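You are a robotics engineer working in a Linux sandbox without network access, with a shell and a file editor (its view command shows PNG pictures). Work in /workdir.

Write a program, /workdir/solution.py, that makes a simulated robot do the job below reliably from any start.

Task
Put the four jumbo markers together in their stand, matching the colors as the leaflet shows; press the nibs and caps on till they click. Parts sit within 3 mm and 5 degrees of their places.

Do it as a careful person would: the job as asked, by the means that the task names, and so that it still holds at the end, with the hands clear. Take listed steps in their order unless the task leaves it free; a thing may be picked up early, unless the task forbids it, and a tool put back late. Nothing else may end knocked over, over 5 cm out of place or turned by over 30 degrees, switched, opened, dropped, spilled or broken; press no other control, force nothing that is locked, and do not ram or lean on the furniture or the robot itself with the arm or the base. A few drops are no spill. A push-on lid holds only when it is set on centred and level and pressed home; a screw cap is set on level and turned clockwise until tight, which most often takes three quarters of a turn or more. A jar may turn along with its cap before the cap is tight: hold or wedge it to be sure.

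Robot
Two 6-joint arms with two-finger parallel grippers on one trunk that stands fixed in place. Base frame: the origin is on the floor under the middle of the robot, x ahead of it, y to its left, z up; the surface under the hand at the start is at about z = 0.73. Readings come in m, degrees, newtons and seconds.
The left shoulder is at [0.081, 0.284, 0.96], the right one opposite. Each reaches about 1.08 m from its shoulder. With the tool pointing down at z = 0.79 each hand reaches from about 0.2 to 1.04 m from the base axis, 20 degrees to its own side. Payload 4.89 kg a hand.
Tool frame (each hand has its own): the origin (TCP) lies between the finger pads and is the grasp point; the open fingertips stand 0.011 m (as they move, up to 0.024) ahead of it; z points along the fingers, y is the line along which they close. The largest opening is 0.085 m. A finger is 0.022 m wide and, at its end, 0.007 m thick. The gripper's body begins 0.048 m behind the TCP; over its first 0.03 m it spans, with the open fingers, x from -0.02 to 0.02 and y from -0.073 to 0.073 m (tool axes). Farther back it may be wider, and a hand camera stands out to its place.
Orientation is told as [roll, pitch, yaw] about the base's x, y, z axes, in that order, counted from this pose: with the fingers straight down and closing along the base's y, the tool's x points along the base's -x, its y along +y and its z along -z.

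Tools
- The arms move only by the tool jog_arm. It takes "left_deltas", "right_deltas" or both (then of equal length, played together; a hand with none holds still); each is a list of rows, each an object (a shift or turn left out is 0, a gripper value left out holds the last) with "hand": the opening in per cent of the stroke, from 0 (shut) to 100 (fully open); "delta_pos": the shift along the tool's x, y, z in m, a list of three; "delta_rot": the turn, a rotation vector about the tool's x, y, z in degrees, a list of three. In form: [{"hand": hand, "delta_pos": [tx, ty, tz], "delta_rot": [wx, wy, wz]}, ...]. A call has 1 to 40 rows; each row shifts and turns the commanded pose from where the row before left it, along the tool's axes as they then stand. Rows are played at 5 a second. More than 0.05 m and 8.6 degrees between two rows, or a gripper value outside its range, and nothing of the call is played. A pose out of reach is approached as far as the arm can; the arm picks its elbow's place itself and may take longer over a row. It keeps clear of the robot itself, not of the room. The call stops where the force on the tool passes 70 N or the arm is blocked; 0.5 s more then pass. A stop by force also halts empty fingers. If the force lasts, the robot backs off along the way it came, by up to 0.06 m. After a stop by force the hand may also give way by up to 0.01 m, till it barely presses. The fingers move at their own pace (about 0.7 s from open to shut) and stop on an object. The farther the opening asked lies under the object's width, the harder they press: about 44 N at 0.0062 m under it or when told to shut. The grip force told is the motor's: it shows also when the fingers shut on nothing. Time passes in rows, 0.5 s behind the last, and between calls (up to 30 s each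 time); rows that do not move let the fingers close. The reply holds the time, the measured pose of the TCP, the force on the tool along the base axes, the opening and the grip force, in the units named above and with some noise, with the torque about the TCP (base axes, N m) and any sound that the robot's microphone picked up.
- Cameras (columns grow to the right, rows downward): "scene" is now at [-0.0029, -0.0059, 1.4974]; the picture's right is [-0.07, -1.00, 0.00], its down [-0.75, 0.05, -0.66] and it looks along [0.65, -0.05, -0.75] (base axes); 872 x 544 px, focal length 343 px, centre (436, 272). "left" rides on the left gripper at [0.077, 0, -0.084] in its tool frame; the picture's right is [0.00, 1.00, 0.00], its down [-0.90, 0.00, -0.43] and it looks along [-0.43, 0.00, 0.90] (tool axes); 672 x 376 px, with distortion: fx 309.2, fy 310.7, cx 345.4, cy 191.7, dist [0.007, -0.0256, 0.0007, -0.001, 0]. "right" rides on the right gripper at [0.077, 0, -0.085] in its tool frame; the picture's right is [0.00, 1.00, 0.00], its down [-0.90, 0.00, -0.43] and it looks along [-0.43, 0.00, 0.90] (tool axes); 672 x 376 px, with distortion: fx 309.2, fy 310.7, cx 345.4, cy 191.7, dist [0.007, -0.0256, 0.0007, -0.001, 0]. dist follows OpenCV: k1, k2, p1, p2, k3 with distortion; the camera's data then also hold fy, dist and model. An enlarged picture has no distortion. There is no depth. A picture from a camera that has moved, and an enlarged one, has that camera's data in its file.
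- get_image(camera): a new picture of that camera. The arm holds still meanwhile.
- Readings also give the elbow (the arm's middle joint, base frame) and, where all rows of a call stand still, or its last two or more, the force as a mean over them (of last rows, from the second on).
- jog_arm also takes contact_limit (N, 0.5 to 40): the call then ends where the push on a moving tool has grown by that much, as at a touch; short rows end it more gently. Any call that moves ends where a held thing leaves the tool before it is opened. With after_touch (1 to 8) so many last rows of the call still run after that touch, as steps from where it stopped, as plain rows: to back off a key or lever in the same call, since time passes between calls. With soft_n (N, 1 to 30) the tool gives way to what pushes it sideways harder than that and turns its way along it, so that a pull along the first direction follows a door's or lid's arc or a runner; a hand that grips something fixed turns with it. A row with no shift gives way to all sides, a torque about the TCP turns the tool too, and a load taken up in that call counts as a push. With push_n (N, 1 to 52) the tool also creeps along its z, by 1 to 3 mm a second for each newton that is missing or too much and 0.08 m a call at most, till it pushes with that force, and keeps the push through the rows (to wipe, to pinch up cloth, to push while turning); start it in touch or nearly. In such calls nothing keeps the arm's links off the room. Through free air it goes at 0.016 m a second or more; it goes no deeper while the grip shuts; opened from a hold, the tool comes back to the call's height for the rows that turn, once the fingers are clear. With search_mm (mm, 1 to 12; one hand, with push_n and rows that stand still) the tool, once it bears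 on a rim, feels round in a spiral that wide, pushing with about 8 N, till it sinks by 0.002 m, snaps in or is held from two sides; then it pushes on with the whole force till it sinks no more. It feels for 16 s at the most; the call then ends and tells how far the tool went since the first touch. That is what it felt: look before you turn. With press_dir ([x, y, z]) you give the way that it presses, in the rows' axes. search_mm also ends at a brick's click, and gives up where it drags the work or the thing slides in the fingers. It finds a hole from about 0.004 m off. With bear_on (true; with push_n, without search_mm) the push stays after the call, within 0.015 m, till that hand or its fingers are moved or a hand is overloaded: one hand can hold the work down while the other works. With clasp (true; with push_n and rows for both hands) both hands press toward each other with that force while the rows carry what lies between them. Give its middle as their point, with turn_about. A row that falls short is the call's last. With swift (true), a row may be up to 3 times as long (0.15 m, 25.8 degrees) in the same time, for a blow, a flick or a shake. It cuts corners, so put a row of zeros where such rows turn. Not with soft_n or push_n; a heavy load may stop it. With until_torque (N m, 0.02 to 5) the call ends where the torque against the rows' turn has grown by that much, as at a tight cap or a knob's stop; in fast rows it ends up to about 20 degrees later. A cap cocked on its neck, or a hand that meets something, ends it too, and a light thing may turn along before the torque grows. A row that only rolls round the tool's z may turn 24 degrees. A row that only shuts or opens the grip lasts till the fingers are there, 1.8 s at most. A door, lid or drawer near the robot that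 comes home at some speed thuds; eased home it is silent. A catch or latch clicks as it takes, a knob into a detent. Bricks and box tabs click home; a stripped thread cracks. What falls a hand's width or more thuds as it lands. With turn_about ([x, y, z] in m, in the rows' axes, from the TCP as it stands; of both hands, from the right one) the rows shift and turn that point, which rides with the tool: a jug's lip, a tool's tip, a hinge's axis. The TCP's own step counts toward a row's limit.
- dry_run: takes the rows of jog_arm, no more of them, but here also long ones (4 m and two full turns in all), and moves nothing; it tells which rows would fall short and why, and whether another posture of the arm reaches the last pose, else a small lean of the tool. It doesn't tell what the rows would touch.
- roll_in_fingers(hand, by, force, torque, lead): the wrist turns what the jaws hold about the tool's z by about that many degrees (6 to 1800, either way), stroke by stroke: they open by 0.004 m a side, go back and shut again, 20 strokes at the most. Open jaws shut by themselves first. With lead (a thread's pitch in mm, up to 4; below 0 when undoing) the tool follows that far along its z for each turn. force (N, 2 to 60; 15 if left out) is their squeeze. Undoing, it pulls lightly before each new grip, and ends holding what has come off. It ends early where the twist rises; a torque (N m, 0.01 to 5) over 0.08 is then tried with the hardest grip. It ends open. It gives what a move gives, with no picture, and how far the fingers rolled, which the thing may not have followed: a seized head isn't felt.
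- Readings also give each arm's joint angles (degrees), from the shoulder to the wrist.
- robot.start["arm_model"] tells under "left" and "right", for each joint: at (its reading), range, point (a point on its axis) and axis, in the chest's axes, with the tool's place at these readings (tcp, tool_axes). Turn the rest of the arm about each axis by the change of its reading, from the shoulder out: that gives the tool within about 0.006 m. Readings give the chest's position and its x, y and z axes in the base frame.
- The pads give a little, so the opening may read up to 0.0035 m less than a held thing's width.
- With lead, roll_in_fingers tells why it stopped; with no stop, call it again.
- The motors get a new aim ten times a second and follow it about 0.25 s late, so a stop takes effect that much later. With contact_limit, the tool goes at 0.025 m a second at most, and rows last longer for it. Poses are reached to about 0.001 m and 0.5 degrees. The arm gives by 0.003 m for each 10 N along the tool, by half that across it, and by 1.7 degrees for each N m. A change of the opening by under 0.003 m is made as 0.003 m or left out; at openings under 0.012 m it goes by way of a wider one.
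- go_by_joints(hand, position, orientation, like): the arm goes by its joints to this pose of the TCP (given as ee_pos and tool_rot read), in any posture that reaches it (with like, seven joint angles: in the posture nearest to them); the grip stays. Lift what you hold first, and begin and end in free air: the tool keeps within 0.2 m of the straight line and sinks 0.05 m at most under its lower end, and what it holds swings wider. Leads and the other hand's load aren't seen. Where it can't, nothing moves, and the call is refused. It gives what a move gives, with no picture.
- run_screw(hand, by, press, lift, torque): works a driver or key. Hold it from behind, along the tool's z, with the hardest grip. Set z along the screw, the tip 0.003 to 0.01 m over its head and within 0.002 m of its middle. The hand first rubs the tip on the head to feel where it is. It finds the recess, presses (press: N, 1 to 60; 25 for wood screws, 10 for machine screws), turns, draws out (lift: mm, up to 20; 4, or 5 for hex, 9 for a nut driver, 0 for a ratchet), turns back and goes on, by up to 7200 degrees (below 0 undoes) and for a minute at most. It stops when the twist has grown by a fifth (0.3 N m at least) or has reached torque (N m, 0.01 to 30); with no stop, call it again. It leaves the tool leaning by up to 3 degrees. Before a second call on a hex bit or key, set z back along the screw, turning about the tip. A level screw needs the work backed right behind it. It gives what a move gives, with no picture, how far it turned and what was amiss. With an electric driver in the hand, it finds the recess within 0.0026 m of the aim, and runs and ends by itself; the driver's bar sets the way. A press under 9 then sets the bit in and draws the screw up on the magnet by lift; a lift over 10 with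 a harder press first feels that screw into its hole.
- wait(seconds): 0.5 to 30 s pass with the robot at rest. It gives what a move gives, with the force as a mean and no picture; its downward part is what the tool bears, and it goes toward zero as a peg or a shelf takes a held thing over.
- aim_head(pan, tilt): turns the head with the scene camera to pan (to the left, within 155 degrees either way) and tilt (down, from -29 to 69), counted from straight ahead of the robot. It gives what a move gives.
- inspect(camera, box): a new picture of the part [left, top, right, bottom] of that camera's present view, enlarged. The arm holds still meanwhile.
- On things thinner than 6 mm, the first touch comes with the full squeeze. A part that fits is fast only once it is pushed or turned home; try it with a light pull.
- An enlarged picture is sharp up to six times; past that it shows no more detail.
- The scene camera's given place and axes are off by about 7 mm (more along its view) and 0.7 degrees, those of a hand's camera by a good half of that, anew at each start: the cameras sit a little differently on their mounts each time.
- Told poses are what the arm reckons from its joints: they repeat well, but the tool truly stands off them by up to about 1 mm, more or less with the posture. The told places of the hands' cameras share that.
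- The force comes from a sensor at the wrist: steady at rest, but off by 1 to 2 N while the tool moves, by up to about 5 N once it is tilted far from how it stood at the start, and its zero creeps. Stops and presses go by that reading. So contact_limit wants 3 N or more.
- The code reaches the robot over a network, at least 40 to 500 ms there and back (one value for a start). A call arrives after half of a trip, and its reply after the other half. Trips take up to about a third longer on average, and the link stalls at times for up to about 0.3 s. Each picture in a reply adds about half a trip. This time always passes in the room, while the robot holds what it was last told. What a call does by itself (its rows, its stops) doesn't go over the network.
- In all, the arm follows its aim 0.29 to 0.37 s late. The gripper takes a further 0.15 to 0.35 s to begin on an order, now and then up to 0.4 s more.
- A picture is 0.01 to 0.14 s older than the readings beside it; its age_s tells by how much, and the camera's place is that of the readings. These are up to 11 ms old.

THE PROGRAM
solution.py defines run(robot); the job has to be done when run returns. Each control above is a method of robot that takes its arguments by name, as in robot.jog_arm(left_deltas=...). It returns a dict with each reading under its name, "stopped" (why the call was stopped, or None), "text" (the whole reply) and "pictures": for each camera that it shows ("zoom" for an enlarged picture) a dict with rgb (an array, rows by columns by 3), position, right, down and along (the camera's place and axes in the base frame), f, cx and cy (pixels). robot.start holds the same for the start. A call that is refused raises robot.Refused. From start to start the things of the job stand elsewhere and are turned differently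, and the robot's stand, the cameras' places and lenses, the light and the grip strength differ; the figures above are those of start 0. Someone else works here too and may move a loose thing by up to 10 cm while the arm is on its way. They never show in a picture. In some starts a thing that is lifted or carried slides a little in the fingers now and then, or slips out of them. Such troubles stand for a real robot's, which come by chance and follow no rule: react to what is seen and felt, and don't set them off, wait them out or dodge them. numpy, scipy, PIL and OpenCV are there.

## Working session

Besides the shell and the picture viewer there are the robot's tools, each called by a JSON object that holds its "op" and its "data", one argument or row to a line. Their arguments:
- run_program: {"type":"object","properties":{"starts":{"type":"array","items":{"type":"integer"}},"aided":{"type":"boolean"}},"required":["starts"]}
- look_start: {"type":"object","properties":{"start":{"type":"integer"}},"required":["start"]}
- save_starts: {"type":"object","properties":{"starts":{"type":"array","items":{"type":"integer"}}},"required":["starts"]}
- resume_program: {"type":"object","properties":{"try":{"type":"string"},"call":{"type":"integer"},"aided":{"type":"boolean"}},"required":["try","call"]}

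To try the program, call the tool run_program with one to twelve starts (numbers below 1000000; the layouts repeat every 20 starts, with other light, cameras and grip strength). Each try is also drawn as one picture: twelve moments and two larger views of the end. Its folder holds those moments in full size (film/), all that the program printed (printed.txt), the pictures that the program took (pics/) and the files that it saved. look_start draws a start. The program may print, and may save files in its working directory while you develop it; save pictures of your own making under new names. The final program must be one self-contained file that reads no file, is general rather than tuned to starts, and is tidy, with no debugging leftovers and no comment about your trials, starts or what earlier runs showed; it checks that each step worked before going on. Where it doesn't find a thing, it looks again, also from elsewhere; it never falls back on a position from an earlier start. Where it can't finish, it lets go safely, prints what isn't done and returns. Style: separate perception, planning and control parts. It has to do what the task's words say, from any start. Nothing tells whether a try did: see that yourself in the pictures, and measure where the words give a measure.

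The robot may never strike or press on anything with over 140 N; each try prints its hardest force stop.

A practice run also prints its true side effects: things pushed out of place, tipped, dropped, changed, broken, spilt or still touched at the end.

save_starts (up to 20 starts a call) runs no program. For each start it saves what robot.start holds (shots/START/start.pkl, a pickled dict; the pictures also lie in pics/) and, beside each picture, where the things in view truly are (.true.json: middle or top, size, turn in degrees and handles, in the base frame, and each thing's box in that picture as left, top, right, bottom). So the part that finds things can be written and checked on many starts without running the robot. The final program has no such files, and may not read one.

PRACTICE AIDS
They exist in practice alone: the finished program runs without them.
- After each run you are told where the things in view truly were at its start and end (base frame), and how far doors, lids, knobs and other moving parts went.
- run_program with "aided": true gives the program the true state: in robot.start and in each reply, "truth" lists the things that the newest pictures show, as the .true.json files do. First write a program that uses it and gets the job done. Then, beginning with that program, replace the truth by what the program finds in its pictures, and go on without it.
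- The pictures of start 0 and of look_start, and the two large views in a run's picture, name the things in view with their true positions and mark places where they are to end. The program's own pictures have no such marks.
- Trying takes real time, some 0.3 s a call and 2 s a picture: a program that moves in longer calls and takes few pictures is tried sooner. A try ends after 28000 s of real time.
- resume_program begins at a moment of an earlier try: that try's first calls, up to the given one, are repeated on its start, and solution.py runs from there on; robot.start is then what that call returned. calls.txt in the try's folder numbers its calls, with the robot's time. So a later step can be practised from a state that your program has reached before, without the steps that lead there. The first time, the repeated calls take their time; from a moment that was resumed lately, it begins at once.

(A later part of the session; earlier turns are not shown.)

{"op": "run_program", "data": {
  "starts": [400,402,405,406,408,409,414,415,416,418,413,417]
}}

```text
start 400: the program ran to its end; ended at 1391 s after 866 calls; force stops 0; side effects: none; picture: runs/025_start400/film.png
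truly, at the start (base frame, m): pink jumbo barrel middle [0.735, 0.278, 0.789], turned -90.0 degrees; pink ink core middle [0.735, -0.324, 0.791], turned -90.0 degrees; yellow jumbo barrel middle [0.735, 0.166, 0.789], turned -90.0 degrees; yellow ink core middle [0.735, -0.156, 0.791], turned -90.0 degrees; green jumbo barrel middle [0.735, 0.334, 0.789], turned -90.0 degrees; green ink core middle [0.735, -0.268, 0.791], turned -90.0 degrees; blue jumbo barrel middle [0.735, 0.222, 0.789], turned -90.0 degrees; blue ink core middle [0.735, -0.212, 0.791], turned -90.0 degrees; pink jumbo nib middle [0.64, 0.354, 0.757], turned 17.0 degrees; pink jumbo cap middle [0.661, -0.18, 0.757], turned 69.0 degrees; yellow jumbo nib middle [0.51, 0.251, 0.757], turned 63.0 degrees; yellow jumbo cap middle [0.684, -0.268, 0.757], turned 82.0 degrees; green jumbo nib middle [0.858, 0.325, 0.74], turned -158.0 degrees; green jumbo cap middle [0.677, -0.423, 0.74], turned 51.0 degrees; blue jumbo nib middle [0.685, 0.399, 0.74], turned 63.0 degrees; blue jumbo cap middle [0.697, -0.233, 0.757], turned 78.0 degrees
truly, at the end (base frame, m): pink jumbo barrel middle [0.665, 0.09, 0.794], turned -89.0 degrees; pink ink core middle [0.665, 0.09, 0.804], turned -89.0 degrees; yellow jumbo barrel middle [0.664, 0.034, 0.794], turned -90.0 degrees; yellow ink core middle [0.664, 0.034, 0.804], turned -88.0 degrees; green jumbo barrel middle [0.665, -0.023, 0.794], turned -92.0 degrees; green ink core middle [0.665, -0.023, 0.804], turned -94.0 degrees; blue jumbo barrel middle [0.666, -0.078, 0.794], turned -90.0 degrees; blue ink core middle [0.665, -0.078, 0.804], turned -89.0 degrees; pink jumbo nib middle [0.665, 0.09, 0.854], turned -31.0 degrees; pink jumbo cap middle [0.665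, 0.09, 0.871], turned -170.0 degrees; yellow jumbo nib middle [0.664, 0.034, 0.854], turned 170.0 degrees; yellow jumbo cap middle [0.664, 0.034, 0.871], turned 171.0 degrees; green jumbo nib middle [0.665, -0.023, 0.854], turned 124.0 degrees; green jumbo cap middle [0.665, -0.023, 0.871], turned 169.0 degrees; blue jumbo nib middle [0.666, -0.078, 0.854], turned -171.0 degrees; blue jumbo cap middle [0.666, -0.078, 0.871], turned 165.0 degrees
All four markers are put together.

start 402: the program ran to its end; ended at 1243 s after 880 calls; force stops 0; side effects: none; picture: runs/025_start402/film.png
truly, at the start (base frame, m): pink jumbo barrel middle [0.585, 0.278, 0.789], turned -90.0 degrees; pink ink core middle [0.585, -0.324, 0.791], turned -90.0 degrees; yellow jumbo barrel middle [0.585, 0.166, 0.789], turned -90.0 degrees; yellow ink core middle [0.585, -0.156, 0.791], turned -90.0 degrees; green jumbo barrel middle [0.585, 0.334, 0.789], turned -90.0 degrees; green ink core middle [0.585, -0.268, 0.791], turned -90.0 degrees; blue jumbo barrel middle [0.585, 0.222, 0.789], turned -90.0 degrees; blue ink core middle [0.585, -0.212, 0.791], turned -90.0 degrees; pink jumbo nib middle [0.529, 0.423, 0.74], turned -109.0 degrees; pink jumbo cap middle [0.524, -0.146, 0.757], turned 76.0 degrees; yellow jumbo nib middle [0.355, 0.088, 0.757], turned -119.0 degrees; yellow jumbo cap middle [0.405, -0.386, 0.74], turned 34.0 degrees; green jumbo nib middle [0.414, 0.316, 0.757], turned 77.0 degrees; green jumbo cap middle [0.374, -0.25, 0.757], turned 95.0 degrees; blue jumbo nib middle [0.629, 0.226, 0.757], turned 115.0 degrees; blue jumbo cap middle [0.633, -0.248, 0.757], turned -31.0 degrees
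truly, at the end (base frame, m): pink jumbo barrel middle [0.515, 0.09, 0.794], turned -90.0 degrees; yellow jumbo barrel middle [0.516, 0.034, 0.794], turned -91.0 degrees; yellow ink core middle [0.516, 0.033, 0.804], turned -92.0 degrees; green jumbo barrel middle [0.515, -0.023, 0.794], turned -89.0 degrees; blue jumbo barrel middle [0.515, -0.078, 0.794], turned -89.0 degrees; pink jumbo nib middle [0.515, 0.09, 0.854], turned -180.0 degrees; pink jumbo cap middle [0.515, 0.09, 0.871], turned -1.0 degrees; yellow jumbo nib middle [0.516, 0.034, 0.854], turned 170.0 degrees; yellow jumbo cap middle [0.516, 0.034, 0.871], turned 169.0 degrees; green jumbo nib middle [0.515, -0.023, 0.854], turned -169.0 degrees; green jumbo cap middle [0.515, -0.023, 0.871], turned -168.0 degrees; blue jumbo nib middle [0.515, -0.078, 0.854], turned -172.0 degrees; blue jumbo cap middle [0.515, -0.078, 0.871], turned 169.0 degrees
pink cap: it isn't where it was seen before
pink cap: the arm has no free way there
All four markers are put together.

start 405: the program ran to its end; ended at 1539 s after 1023 calls; force stops 0; side effects: none; picture: runs/025_start405/film.png
truly, at the start (base frame, m): pink jumbo barrel middle [0.585, 0.178, 0.789], turned -90.0 degrees; pink ink core middle [0.585, -0.424, 0.791], turned -90.0 degrees; yellow jumbo barrel middle [0.585, 0.066, 0.789], turned -90.0 degrees; yellow ink core middle [0.585, -0.256, 0.791], turned -90.0 degrees; green jumbo barrel middle [0.585, 0.234, 0.789], turned -90.0 degrees; green ink core middle [0.585, -0.368, 0.791], turned -90.0 degrees; blue jumbo barrel middle [0.585, 0.122, 0.789], turned -90.0 degrees; blue ink core middle [0.585, -0.312, 0.791], turned -90.0 degrees; pink jumbo nib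 middle [0.42, 0.321, 0.74], turned -139.0 degrees; pink jumbo cap middle [0.437, -0.013, 0.757], turned -13.0 degrees; yellow jumbo nib middle [0.366, -0.231, 0.757], turned 126.0 degrees; yellow jumbo cap middle [0.583, -0.497, 0.74], turned -115.0 degrees; green jumbo nib middle [0.529, 0.096, 0.757], turned 37.0 degrees; green jumbo cap middle [0.636, -0.548, 0.74], turned 139.0 degrees; blue jumbo nib middle [0.496, 0.304, 0.74], turned 2.0 degrees; blue jumbo cap middle [0.378, -0.421, 0.757], turned -7.0 degrees
truly, at the end (base frame, m): pink jumbo barrel middle [0.516, -0.011, 0.794], turned -89.0 degrees; yellow jumbo barrel middle [0.515, -0.068, 0.794], turned -89.0 degrees; yellow ink core middle [0.516, -0.068, 0.804], turned -89.0 degrees; green jumbo barrel middle [0.515, -0.123, 0.794], turned -89.0 degrees; blue jumbo barrel middle [0.515, -0.179, 0.794], turned -91.0 degrees; blue ink core middle [0.515, -0.179, 0.804], turned -91.0 degrees; pink jumbo nib middle [0.516, -0.011, 0.854], turned 177.0 degrees; pink jumbo cap middle [0.516, -0.011, 0.871], turned 166.0 degrees; yellow jumbo nib middle [0.515, -0.068, 0.854], turned -171.0 degrees; yellow jumbo cap middle [0.515, -0.068, 0.871], turned 101.0 degrees; green jumbo nib middle [0.515, -0.123, 0.854], turned -171.0 degrees; green jumbo cap middle [0.515, -0.123, 0.871], turned 92.0 degrees; blue jumbo nib middle [0.515, -0.179, 0.854], turned 170.0 degrees; blue jumbo cap middle [0.515, -0.179, 0.871], turned 35.0 degrees
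blue nib: it slipped out of the fingers
blue cap: it isn't where it was seen before
All four markers are put together.

start 406: the program ran to its end; ended at 1509 s after 867 calls; force stops 0; side effects: none; picture: runs/025_start406/film.png
truly, at the start (base frame, m): pink jumbo barrel middle [0.635, 0.178, 0.789], turned -90.0 degrees; pink ink core middle [0.635, -0.424, 0.791], turned -90.0 degrees; yellow jumbo barrel middle [0.635, 0.066, 0.789], turned -90.0 degrees; yellow ink core middle [0.635, -0.256, 0.791], turned -90.0 degrees; green jumbo barrel middle [0.635, 0.234, 0.789], turned -90.0 degrees; green ink core middle [0.635, -0.368, 0.791], turned -90.0 degrees; blue jumbo barrel middle [0.635, 0.122, 0.789], turned -90.0 degrees; blue ink core middle [0.635, -0.312, 0.791], turned -90.0 degrees; pink jumbo nib middle [0.585, 0.24, 0.757], turned -158.0 degrees; pink jumbo cap middle [0.482, -0.221, 0.757], turned -31.0 degrees; yellow jumbo nib middle [0.427, -0.199, 0.757], turned -78.0 degrees; yellow jumbo cap middle [0.674, -0.49, 0.74], turned -92.0 degrees; green jumbo nib middle [0.575, 0.093, 0.757], turned -121.0 degrees; green jumbo cap middle [0.528, -0.37, 0.757], turned -46.0 degrees; blue jumbo nib middle [0.553, 0.258, 0.757], turned -42.0 degrees; blue jumbo cap middle [0.559, -0.511, 0.74], turned 95.0 degrees
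truly, at the end (base frame, m): pink jumbo barrel middle [0.566, -0.01, 0.794], turned -90.0 degrees; yellow jumbo barrel middle [0.566, -0.067, 0.794], turned -91.0 degrees; yellow ink core middle [0.566, -0.067, 0.804], turned -88.0 degrees; green jumbo barrel middle [0.566, -0.122, 0.794], turned -90.0 degrees; blue jumbo barrel middle [0.566, -0.179, 0.794], turned -90.0 degrees; blue ink core middle [0.566, -0.178, 0.804], turned -91.0 degrees; pink jumbo nib middle [0.566, -0.01, 0.854], turned 177.0 degrees; pink jumbo cap middle [0.566, -0.01, 0.871], turned 165.0 degrees; yellow jumbo nib middle [0.566, -0.067, 0.854], turned 173.0 degrees; yellow jumbo cap middle [0.566, -0.067, 0.871], turned 74.0 degrees; green jumbo nib middle [0.566, -0.122, 0.854], turned 169.0 degrees; green jumbo cap middle [0.566, -0.122, 0.871], turned 168.0 degrees; blue jumbo nib middle [0.566, -0.179, 0.854], turned 169.0 degrees; blue jumbo cap middle [0.566, -0.179, 0.871], turned -180.0 degrees
All four markers are put together.

start 408: the program ran to its end; ended at 1247 s after 795 calls; force stops 0; side effects: none; picture: runs/025_start408/film.png
truly, at the start (base frame, m): pink jumbo barrel middle [0.585, 0.178, 0.789], turned -90.0 degrees; pink ink core middle [0.585, -0.424, 0.791], turned -90.0 degrees; yellow jumbo barrel middle [0.585, 0.066, 0.789], turned -90.0 degrees; yellow ink core middle [0.585, -0.256, 0.791], turned -90.0 degrees; green jumbo barrel middle [0.585, 0.234, 0.789], turned -90.0 degrees; green ink core middle [0.585, -0.368, 0.791], turned -90.0 degrees; blue jumbo barrel middle [0.585, 0.122, 0.789], turned -90.0 degrees; blue ink core middle [0.585, -0.312, 0.791], turned -90.0 degrees; pink jumbo nib middle [0.536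, 0.127, 0.757], turned -98.0 degrees; pink jumbo cap middle [0.532, -0.248, 0.757], turned -107.0 degrees; yellow jumbo nib middle [0.401, 0.009, 0.757], turned -162.0 degrees; yellow jumbo cap middle [0.407, -0.408, 0.757], turned -54.0 degrees; green jumbo nib middle [0.413, 0.106, 0.757], turned 50.0 degrees; green jumbo cap middle [0.48, -0.508, 0.74], turned 45.0 degrees; blue jumbo nib middle [0.429, 0.223, 0.757], turned -37.0 degrees; blue jumbo cap middle [0.359, -0.312, 0.757], turned -97.0 degrees
truly, at the end (base frame, m): pink jumbo barrel middle [0.514, -0.011, 0.794], turned -90.0 degrees; yellow jumbo barrel middle [0.515, -0.067, 0.794], turned -91.0 degrees; yellow ink core middle [0.515, -0.067, 0.804], turned -89.0 degrees; green jumbo barrel middle [0.515, -0.123, 0.794], turned -90.0 degrees; green ink core middle [0.515, -0.123, 0.804], turned -94.0 degrees; blue jumbo barrel middle [0.514, -0.18, 0.794], turned -89.0 degrees; blue ink core middle [0.514, -0.179, 0.804], turned -90.0 degrees; pink jumbo nib middle [0.514, -0.011, 0.854], turned 167.0 degrees; pink jumbo cap middle [0.514, -0.011, 0.871], turned 168.0 degrees; yellow jumbo nib middle [0.515, -0.067, 0.854], turned 172.0 degrees; yellow jumbo cap middle [0.515, -0.067, 0.871], turned 169.0 degrees; green jumbo nib middle [0.515, -0.123, 0.854], turned -171.0 degrees; green jumbo cap middle [0.515, -0.123, 0.871], turned -180.0 degrees; blue jumbo nib middle [0.514, -0.18, 0.854], turned 170.0 degrees; blue jumbo cap middle [0.514, -0.18, 0.871], turned 165.0 degrees
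All four markers are put together.

start 409: the program ran to its end; ended at 1302 s after 867 calls; force stops 0; side effects: none; picture: runs/025_start409/film.png
truly, at the start (base frame, m): pink jumbo barrel middle [0.685, 0.228, 0.789], turned -90.0 degrees; pink ink core middle [0.685, -0.374, 0.791], turned -90.0 degrees; yellow jumbo barrel middle [0.685, 0.116, 0.789], turned -90.0 degrees; yellow ink core middle [0.685, -0.206, 0.791], turned -90.0 degrees; green jumbo barrel middle [0.685, 0.284, 0.789], turned -90.0 degrees; green ink core middle [0.685, -0.318, 0.791], turned -90.0 degrees; blue jumbo barrel middle [0.685, 0.172, 0.789], turned -90.0 degrees; blue ink core middle [0.685, -0.262, 0.791], turned -90.0 degrees; pink jumbo nib middle [0.69, 0.425, 0.74], turned -72.0 degrees; pink jumbo cap middle [0.637, -0.218, 0.757], turned 37.0 degrees; yellow jumbo nib middle [0.554, -0.029, 0.757], turned -63.0 degrees; yellow jumbo cap middle [0.585, -0.397, 0.757], turned 42.0 degrees; green jumbo nib middle [0.592, 0.246, 0.757], turned -6.0 degrees; green jumbo cap middle [0.632, -0.407, 0.757], turned -81.0 degrees; blue jumbo nib middle [0.612, 0.194, 0.757], turned -32.0 degrees; blue jumbo cap middle [0.737, -0.338, 0.757], turned 92.0 degrees
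truly, at the end (base frame, m): pink jumbo barrel middle [0.615, 0.04, 0.794], turned -90.0 degrees; pink ink core middle [0.615, 0.039, 0.804], turned -91.0 degrees; yellow jumbo barrel middle [0.615, -0.017, 0.794], turned -90.0 degrees; yellow ink core middle [0.615, -0.017, 0.804], turned -90.0 degrees; green jumbo barrel middle [0.614, -0.072, 0.794], turned -89.0 degrees; green ink core middle [0.614, -0.072, 0.804], turned -92.0 degrees; blue jumbo barrel middle [0.615, -0.129, 0.794], turned -91.0 degrees; blue ink core middle [0.615, -0.128, 0.804], turned -87.0 degrees; pink jumbo nib middle [0.615, 0.04, 0.854], turned 66.0 degrees; pink jumbo cap middle [0.615, 0.04, 0.871], turned -170.0 degrees; yellow jumbo nib middle [0.615, -0.017, 0.854], turned 171.0 degrees; yellow jumbo cap middle [0.615, -0.017, 0.871], turned -167.0 degrees; green jumbo nib middle [0.614, -0.072, 0.854], turned -168.0 degrees; green jumbo cap middle [0.614, -0.072, 0.871], turned 164.0 degrees; blue jumbo nib middle [0.615, -0.129, 0.854], turned 171.0 degrees; blue jumbo cap middle [0.615, -0.129, 0.871], turned -166.0 degrees
All four markers are put together.

start 414: the program ran to its end; ended at 1090 s after 804 calls; force stops 0; side effects: none; picture: runs/025_start414/film.png
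truly, at the start (base frame, m): pink jumbo barrel middle [0.735, 0.178, 0.789], turned -90.0 degrees; pink ink core middle [0.735, -0.424, 0.791], turned -90.0 degrees; yellow jumbo barrel middle [0.735, 0.066, 0.789], turned -90.0 degrees; yellow ink core middle [0.735, -0.256, 0.791], turned -90.0 degrees; green jumbo barrel middle [0.735, 0.234, 0.789], turned -90.0 degrees; green ink core middle [0.735, -0.368, 0.791], turned -90.0 degrees; blue jumbo barrel middle [0.735, 0.122, 0.789], turned -90.0 degrees; blue ink core middle [0.735, -0.312, 0.791], turned -90.0 degrees; pink jumbo nib middle [0.554, 0.11, 0.757], turned 19.0 degrees; pink jumbo cap middle [0.579, -0.24, 0.757], turned 9.0 degrees; yellow jumbo nib middle [0.521, 0.247, 0.757], turned 13.0 degrees; yellow jumbo cap middle [0.549, -0.416, 0.757], turned 25.0 degrees; green jumbo nib middle [0.825, 0.182, 0.74], turned -81.0 degrees; green jumbo cap middle [0.682, -0.4, 0.757], turned 90.0 degrees; blue jumbo nib middle [0.657, 0.315, 0.74], turned 93.0 degrees; blue jumbo cap middle [0.519, -0.46, 0.757], turned 32.0 degrees
truly, at the end (base frame, m): pink jumbo barrel middle [0.664, -0.011, 0.794], turned -90.0 degrees; pink ink core middle [0.665, -0.011, 0.804], turned -91.0 degrees; yellow jumbo barrel middle [0.664, -0.068, 0.794], turned -90.0 degrees; yellow ink core middle [0.664, -0.067, 0.804], turned -93.0 degrees; green jumbo barrel middle [0.665, -0.123, 0.794], turned -90.0 degrees; green ink core middle [0.665, -0.124, 0.804], turned -93.0 degrees; blue jumbo barrel middle [0.665, -0.179, 0.794], turned -89.0 degrees; blue ink core middle [0.665, -0.179, 0.804], turned -95.0 degrees; pink jumbo nib middle [0.664, -0.011, 0.854], turned 172.0 degrees; pink jumbo cap middle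 [0.664, -0.011, 0.871], turned 166.0 degrees; yellow jumbo nib middle [0.664, -0.068, 0.854], turned 172.0 degrees; yellow jumbo cap middle [0.664, -0.068, 0.871], turned 164.0 degrees; green jumbo nib middle [0.665, -0.123, 0.854], turned 155.0 degrees; green jumbo cap middle [0.665, -0.123, 0.871], turned -169.0 degrees; blue jumbo nib middle [0.665, -0.179, 0.854], turned 179.0 degrees; blue jumbo cap middle [0.665, -0.179, 0.871], turned -167.0 degrees
All four markers are put together.

start 415: the program ran to its end; ended at 1465 s after 974 calls; force stops 0; side effects: none; picture: runs/025_start415/film.png
truly, at the start (base frame, m): pink jumbo barrel middle [0.635, 0.178, 0.789], turned -90.0 degrees; pink ink core middle [0.635, -0.424, 0.791], turned -90.0 degrees; yellow jumbo barrel middle [0.635, 0.066, 0.789], turned -90.0 degrees; yellow ink core middle [0.635, -0.256, 0.791], turned -90.0 degrees; green jumbo barrel middle [0.635, 0.234, 0.789], turned -90.0 degrees; green ink core middle [0.635, -0.368, 0.791], turned -90.0 degrees; blue jumbo barrel middle [0.635, 0.122, 0.789], turned -90.0 degrees; blue ink core middle [0.635, -0.312, 0.791], turned -90.0 degrees; pink jumbo nib middle [0.54, 0.301, 0.74], turned -45.0 degrees; pink jumbo cap middle [0.503, -0.208, 0.757], turned 99.0 degrees; yellow jumbo nib middle [0.454, -0.098, 0.757], turned -42.0 degrees; yellow jumbo cap middle [0.582, -0.315, 0.757], turned 25.0 degrees; green jumbo nib middle [0.486, 0.321, 0.74], turned -19.0 degrees; green jumbo cap middle [0.596, -0.418, 0.757], turned -141.0 degrees; blue jumbo nib middle [0.466, 0.127, 0.757], turned -134.0 degrees; blue jumbo cap middle [0.537, -0.415, 0.757], turned -88.0 degrees
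truly, at the end (base frame, m): pink jumbo barrel middle [0.566, -0.011, 0.794], turned -74.0 degrees; yellow jumbo barrel middle [0.566, -0.067, 0.794], turned -90.0 degrees; green jumbo barrel middle [0.566, -0.123, 0.794], turned -91.0 degrees; blue jumbo barrel middle [0.566, -0.179, 0.794], turned -89.0 degrees; pink jumbo nib middle [0.566, -0.011, 0.854], turned 180.0 degrees; pink jumbo cap middle [0.566, -0.011, 0.871], turned -164.0 degrees; yellow jumbo nib middle [0.566, -0.067, 0.854], turned -43.0 degrees; yellow jumbo cap middle [0.566, -0.067, 0.871], turned -164.0 degrees; green jumbo nib middle [0.566, -0.123, 0.854], turned 179.0 degrees; green jumbo cap middle [0.566, -0.123, 0.871], turned 170.0 degrees; blue jumbo nib middle [0.566, -0.179, 0.854], turned 169.0 degrees; blue jumbo cap middle [0.566, -0.179, 0.871], turned 167.0 degrees
pink barrel: it slipped out of the fingers
yellow nib: it slipped out of the fingers
All four markers are put together.

start 416: the program ran to its end; ended at 1551 s after 1085 calls; force stops 0; side effects: none; picture: runs/025_start416/film.png
truly, at the start (base frame, m): pink jumbo barrel middle [0.635, 0.228, 0.789], turned -90.0 degrees; pink ink core middle [0.635, -0.374, 0.791], turned -90.0 degrees; yellow jumbo barrel middle [0.635, 0.116, 0.789], turned -90.0 degrees; yellow ink core middle [0.635, -0.206, 0.791], turned -90.0 degrees; green jumbo barrel middle [0.635, 0.284, 0.789], turned -90.0 degrees; green ink core middle [0.635, -0.318, 0.791], turned -90.0 degrees; blue jumbo barrel middle [0.635, 0.172, 0.789], turned -90.0 degrees; blue ink core middle [0.635, -0.262, 0.791], turned -90.0 degrees; pink jumbo nib middle [0.685, 0.302, 0.757], turned 74.0 degrees; pink jumbo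 cap middle [0.433, -0.183, 0.757], turned -118.0 degrees; yellow jumbo nib middle [0.423, 0.279, 0.757], turned 68.0 degrees; yellow jumbo cap middle [0.439, -0.323, 0.757], turned 45.0 degrees; green jumbo nib middle [0.534, 0.352, 0.74], turned 158.0 degrees; green jumbo cap middle [0.426, -0.365, 0.757], turned -117.0 degrees; blue jumbo nib middle [0.667, 0.21, 0.757], turned 123.0 degrees; blue jumbo cap middle [0.554, -0.279, 0.757], turned -46.0 degrees
truly, at the end (base frame, m): pink jumbo barrel middle [0.566, 0.039, 0.794], turned -90.0 degrees; yellow jumbo barrel middle [0.566, -0.017, 0.794], turned -90.0 degrees; yellow ink core middle [0.565, -0.017, 0.804], turned -90.0 degrees; green jumbo barrel middle [0.565, -0.073, 0.794], turned -90.0 degrees; blue jumbo barrel middle [0.566, -0.13, 0.794], turned -90.0 degrees; blue ink core middle [0.565, -0.129, 0.804], turned -89.0 degrees; pink jumbo nib middle [0.566, 0.039, 0.854], turned -170.0 degrees; pink jumbo cap middle [0.566, 0.039, 0.871], turned 165.0 degrees; yellow jumbo nib middle [0.566, -0.017, 0.854], turned -172.0 degrees; yellow jumbo cap middle [0.566, -0.017, 0.872], turned -167.0 degrees; green jumbo nib middle [0.565, -0.073, 0.854], turned -48.0 degrees; green jumbo cap middle [0.565, -0.073, 0.871], turned 170.0 degrees; blue jumbo nib middle [0.566, -0.13, 0.854], turned -171.0 degrees; blue jumbo cap middle [0.566, -0.13, 0.871], turned 168.0 degrees
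green nib: it isn't where it was seen before
yellow cap: it hasn't gone home
yellow cap: it hasn't gone home
yellow cap: it hasn't clicked
yellow cap: it hasn't gone home
yellow cap: it hasn't gone home
yellow cap: it hasn't gone home
Not done: yellow cap.

start 418: the program ran to its end; ended at 1249 s after 885 calls; force stops 0; side effects: none; picture: runs/025_start418/film.png
truly, at the start (base frame, m): pink jumbo barrel middle [0.635, 0.228, 0.789], turned -90.0 degrees; pink ink core middle [0.635, -0.374, 0.791], turned -90.0 degrees; yellow jumbo barrel middle [0.635, 0.116, 0.789], turned -90.0 degrees; yellow ink core middle [0.635, -0.206, 0.791], turned -90.0 degrees; green jumbo barrel middle [0.635, 0.284, 0.789], turned -90.0 degrees; green ink core middle [0.635, -0.318, 0.791], turned -90.0 degrees; blue jumbo barrel middle [0.635, 0.172, 0.789], turned -90.0 degrees; blue ink core middle [0.635, -0.262, 0.791], turned -90.0 degrees; pink jumbo nib middle [0.671, 0.165, 0.757], turned 30.0 degrees; pink jumbo cap middle [0.422, 0.018, 0.757], turned -20.0 degrees; yellow jumbo nib middle [0.576, 0.113, 0.757], turned 6.0 degrees; yellow jumbo cap middle [0.561, -0.394, 0.757], turned 47.0 degrees; green jumbo nib middle [0.564, 0.35, 0.74], turned 169.0 degrees; green jumbo cap middle [0.66, -0.463, 0.74], turned 148.0 degrees; blue jumbo nib middle [0.552, 0.246, 0.757], turned -8.0 degrees; blue jumbo cap middle [0.577, -0.464, 0.74], turned 73.0 degrees
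truly, at the end (base frame, m): pink jumbo barrel middle [0.565, 0.038, 0.794], turned -90.0 degrees; yellow jumbo barrel middle [0.565, -0.017, 0.794], turned -91.0 degrees; yellow ink core middle [0.565, -0.017, 0.804], turned -90.0 degrees; green jumbo barrel middle [0.566, -0.073, 0.794], turned -91.0 degrees; blue jumbo barrel middle [0.566, -0.129, 0.794], turned -90.0 degrees; pink jumbo nib middle [0.565, 0.038, 0.854], turned -164.0 degrees; pink jumbo cap middle [0.565, 0.038, 0.871], turned 165.0 degrees; yellow jumbo nib middle [0.565, -0.017, 0.854], turned 171.0 degrees; yellow jumbo cap middle [0.565, -0.017, 0.871], turned -169.0 degrees; green jumbo nib middle [0.566, -0.073, 0.854], turned 146.0 degrees; green jumbo cap middle [0.566, -0.073, 0.871], turned -180.0 degrees; blue jumbo nib middle [0.566, -0.129, 0.854], turned 172.0 degrees; blue jumbo cap middle [0.566, -0.129, 0.871], turned 180.0 degrees
All four markers are put together.

start 413: the program ran to its end; ended at 2221 s after 1219 calls; force stops 0; side effects: none; picture: runs/025_start413/film.png
truly, at the start (base frame, m): pink jumbo barrel middle [0.685, 0.278, 0.789], turned -90.0 degrees; pink ink core middle [0.685, -0.324, 0.791], turned -90.0 degrees; yellow jumbo barrel middle [0.685, 0.166, 0.789], turned -90.0 degrees; yellow ink core middle [0.685, -0.156, 0.791], turned -90.0 degrees; green jumbo barrel middle [0.685, 0.334, 0.789], turned -90.0 degrees; green ink core middle [0.685, -0.268, 0.791], turned -90.0 degrees; blue jumbo barrel middle [0.685, 0.222, 0.789], turned -90.0 degrees; blue ink core middle [0.685, -0.212, 0.791], turned -90.0 degrees; pink jumbo nib middle [0.514, 0.216, 0.757], turned 162.0 degrees; pink jumbo cap middle [0.558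, 0.077, 0.757], turned 2.0 degrees; yellow jumbo nib middle [0.592, 0.182, 0.757], turned 101.0 degrees; yellow jumbo cap middle [0.498, -0.292, 0.757], turned -68.0 degrees; green jumbo nib middle [0.575, 0.306, 0.757], turned -100.0 degrees; green jumbo cap middle [0.702, -0.397, 0.74], turned -48.0 degrees; blue jumbo nib middle [0.717, 0.237, 0.757], turned -117.0 degrees; blue jumbo cap middle [0.627, -0.416, 0.74], turned 138.0 degrees
truly, at the end (base frame, m): pink jumbo barrel middle [0.616, 0.089, 0.794], turned -89.0 degrees; yellow jumbo barrel middle [0.615, 0.033, 0.794], turned -90.0 degrees; yellow ink core middle [0.761, 0.16, 0.735], turned -1.0 degrees; green jumbo barrel middle [0.616, -0.022, 0.794], turned -88.0 degrees; blue jumbo barrel middle [0.615, -0.079, 0.794], turned -90.0 degrees; blue ink core middle [0.615, -0.079, 0.804], turned -117.0 degrees; pink jumbo nib middle [0.616, 0.089, 0.854], turned -171.0 degrees; pink jumbo cap middle [0.616, 0.089, 0.871], turned 170.0 degrees; yellow jumbo nib middle [0.594, 0.183, 0.757], turned 14.0 degrees; yellow jumbo cap middle [0.5, -0.292, 0.757], turned 9.0 degrees; green jumbo nib middle [0.616, -0.022, 0.854], turned 170.0 degrees; green jumbo cap middle [0.616, -0.022, 0.871], turned -106.0 degrees; blue jumbo nib middle [0.615, -0.079, 0.854], turned 178.0 degrees; blue jumbo cap middle [0.615, -0.079, 0.871], turned 180.0 degrees
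yellow core: it slipped out of the fingers
yellow core: it couldn't be brought into the open
yellow core: it couldn't be brought into the open
yellow core: it couldn't be brought into the open
yellow core: it couldn't be brought into the open
yellow core: it couldn't be brought into the open
Not done: yellow core, yellow nib, yellow cap.

start 417: the program ran to its end; ended at 1335 s after 918 calls; force stops 0; side effects: none; picture: runs/025_start417/film.png
truly, at the start (base frame, m): pink jumbo barrel middle [0.635, 0.278, 0.789], turned -90.0 degrees; pink ink core middle [0.635, -0.324, 0.791], turned -90.0 degrees; yellow jumbo barrel middle [0.635, 0.166, 0.789], turned -90.0 degrees; yellow ink core middle [0.635, -0.156, 0.791], turned -90.0 degrees; green jumbo barrel middle [0.635, 0.334, 0.789], turned -90.0 degrees; green ink core middle [0.635, -0.268, 0.791], turned -90.0 degrees; blue jumbo barrel middle [0.635, 0.222, 0.789], turned -90.0 degrees; blue ink core middle [0.635, -0.212, 0.791], turned -90.0 degrees; pink jumbo nib middle [0.511, 0.417, 0.74], turned -92.0 degrees; pink jumbo cap middle [0.456, -0.158, 0.757], turned -164.0 degrees; yellow jumbo nib middle [0.463, 0.056, 0.757], turned 62.0 degrees; yellow jumbo cap middle [0.585, -0.407, 0.74], turned -115.0 degrees; green jumbo nib middle [0.588, 0.241, 0.757], turned 160.0 degrees; green jumbo cap middle [0.572, -0.335, 0.757], turned 65.0 degrees; blue jumbo nib middle [0.429, 0.395, 0.74], turned 93.0 degrees; blue jumbo cap middle [0.477, -0.39, 0.74], turned -100.0 degrees
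truly, at the end (base frame, m): pink jumbo barrel middle [0.565, 0.089, 0.794], turned -90.0 degrees; yellow jumbo barrel middle [0.566, 0.033, 0.794], turned -90.0 degrees; green jumbo barrel middle [0.566, -0.023, 0.794], turned -88.0 degrees; blue jumbo barrel middle [0.565, -0.079, 0.794], turned -87.0 degrees; pink jumbo nib middle [0.565, 0.089, 0.854], turned -179.0 degrees; pink jumbo cap middle [0.565, 0.089, 0.871], turned 164.0 degrees; yellow jumbo nib middle [0.566, 0.033, 0.854], turned -170.0 degrees; yellow jumbo cap middle [0.566, 0.033, 0.871], turned 164.0 degrees; green jumbo nib middle [0.566, -0.023, 0.854], turned -170.0 degrees; green jumbo cap middle [0.566, -0.023, 0.871], turned -169.0 degrees; blue jumbo nib middle [0.565, -0.079, 0.854], turned -86.0 degrees; blue jumbo cap middle [0.565, -0.079, 0.871], turned -169.0 degrees
All four markers are put together.
```

```bash
cd /workdir; ls runs | tail -20; cat runs/025_start416/printed.txt; cat runs/025_start413/printed.txt; wc -l runs/025_start416/calls.txt runs/025_start413/calls.txt
```

```text
023_start330
023_start331
023_start332
023_start333
023_start337
023_start339
024_start327
024_start332
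025_start400
025_start402
025_start405
025_start406
025_start408
025_start409
025_start413
025_start414
025_start415
025_start416
025_start417
025_start418
green nib: it isn't where it was seen before
yellow cap: it hasn't gone home
yellow cap: it hasn't gone home
yellow cap: it hasn't clicked
yellow cap: it hasn't gone home
yellow cap: it hasn't gone home
yellow cap: it hasn't gone home
Not done: yellow cap.
yellow core: it slipped out of the fingers
yellow core: it couldn't be brought into the open
yellow core: it couldn't be brought into the open
yellow core: it couldn't be brought into the open
yellow core: it couldn't be brought into the open
yellow core: it couldn't be brought into the open
Not done: yellow core, yellow nib, yellow cap.
 1085 runs/025_start416/calls.txt
 1219 runs/025_start413/calls.txt
 2304 total
```

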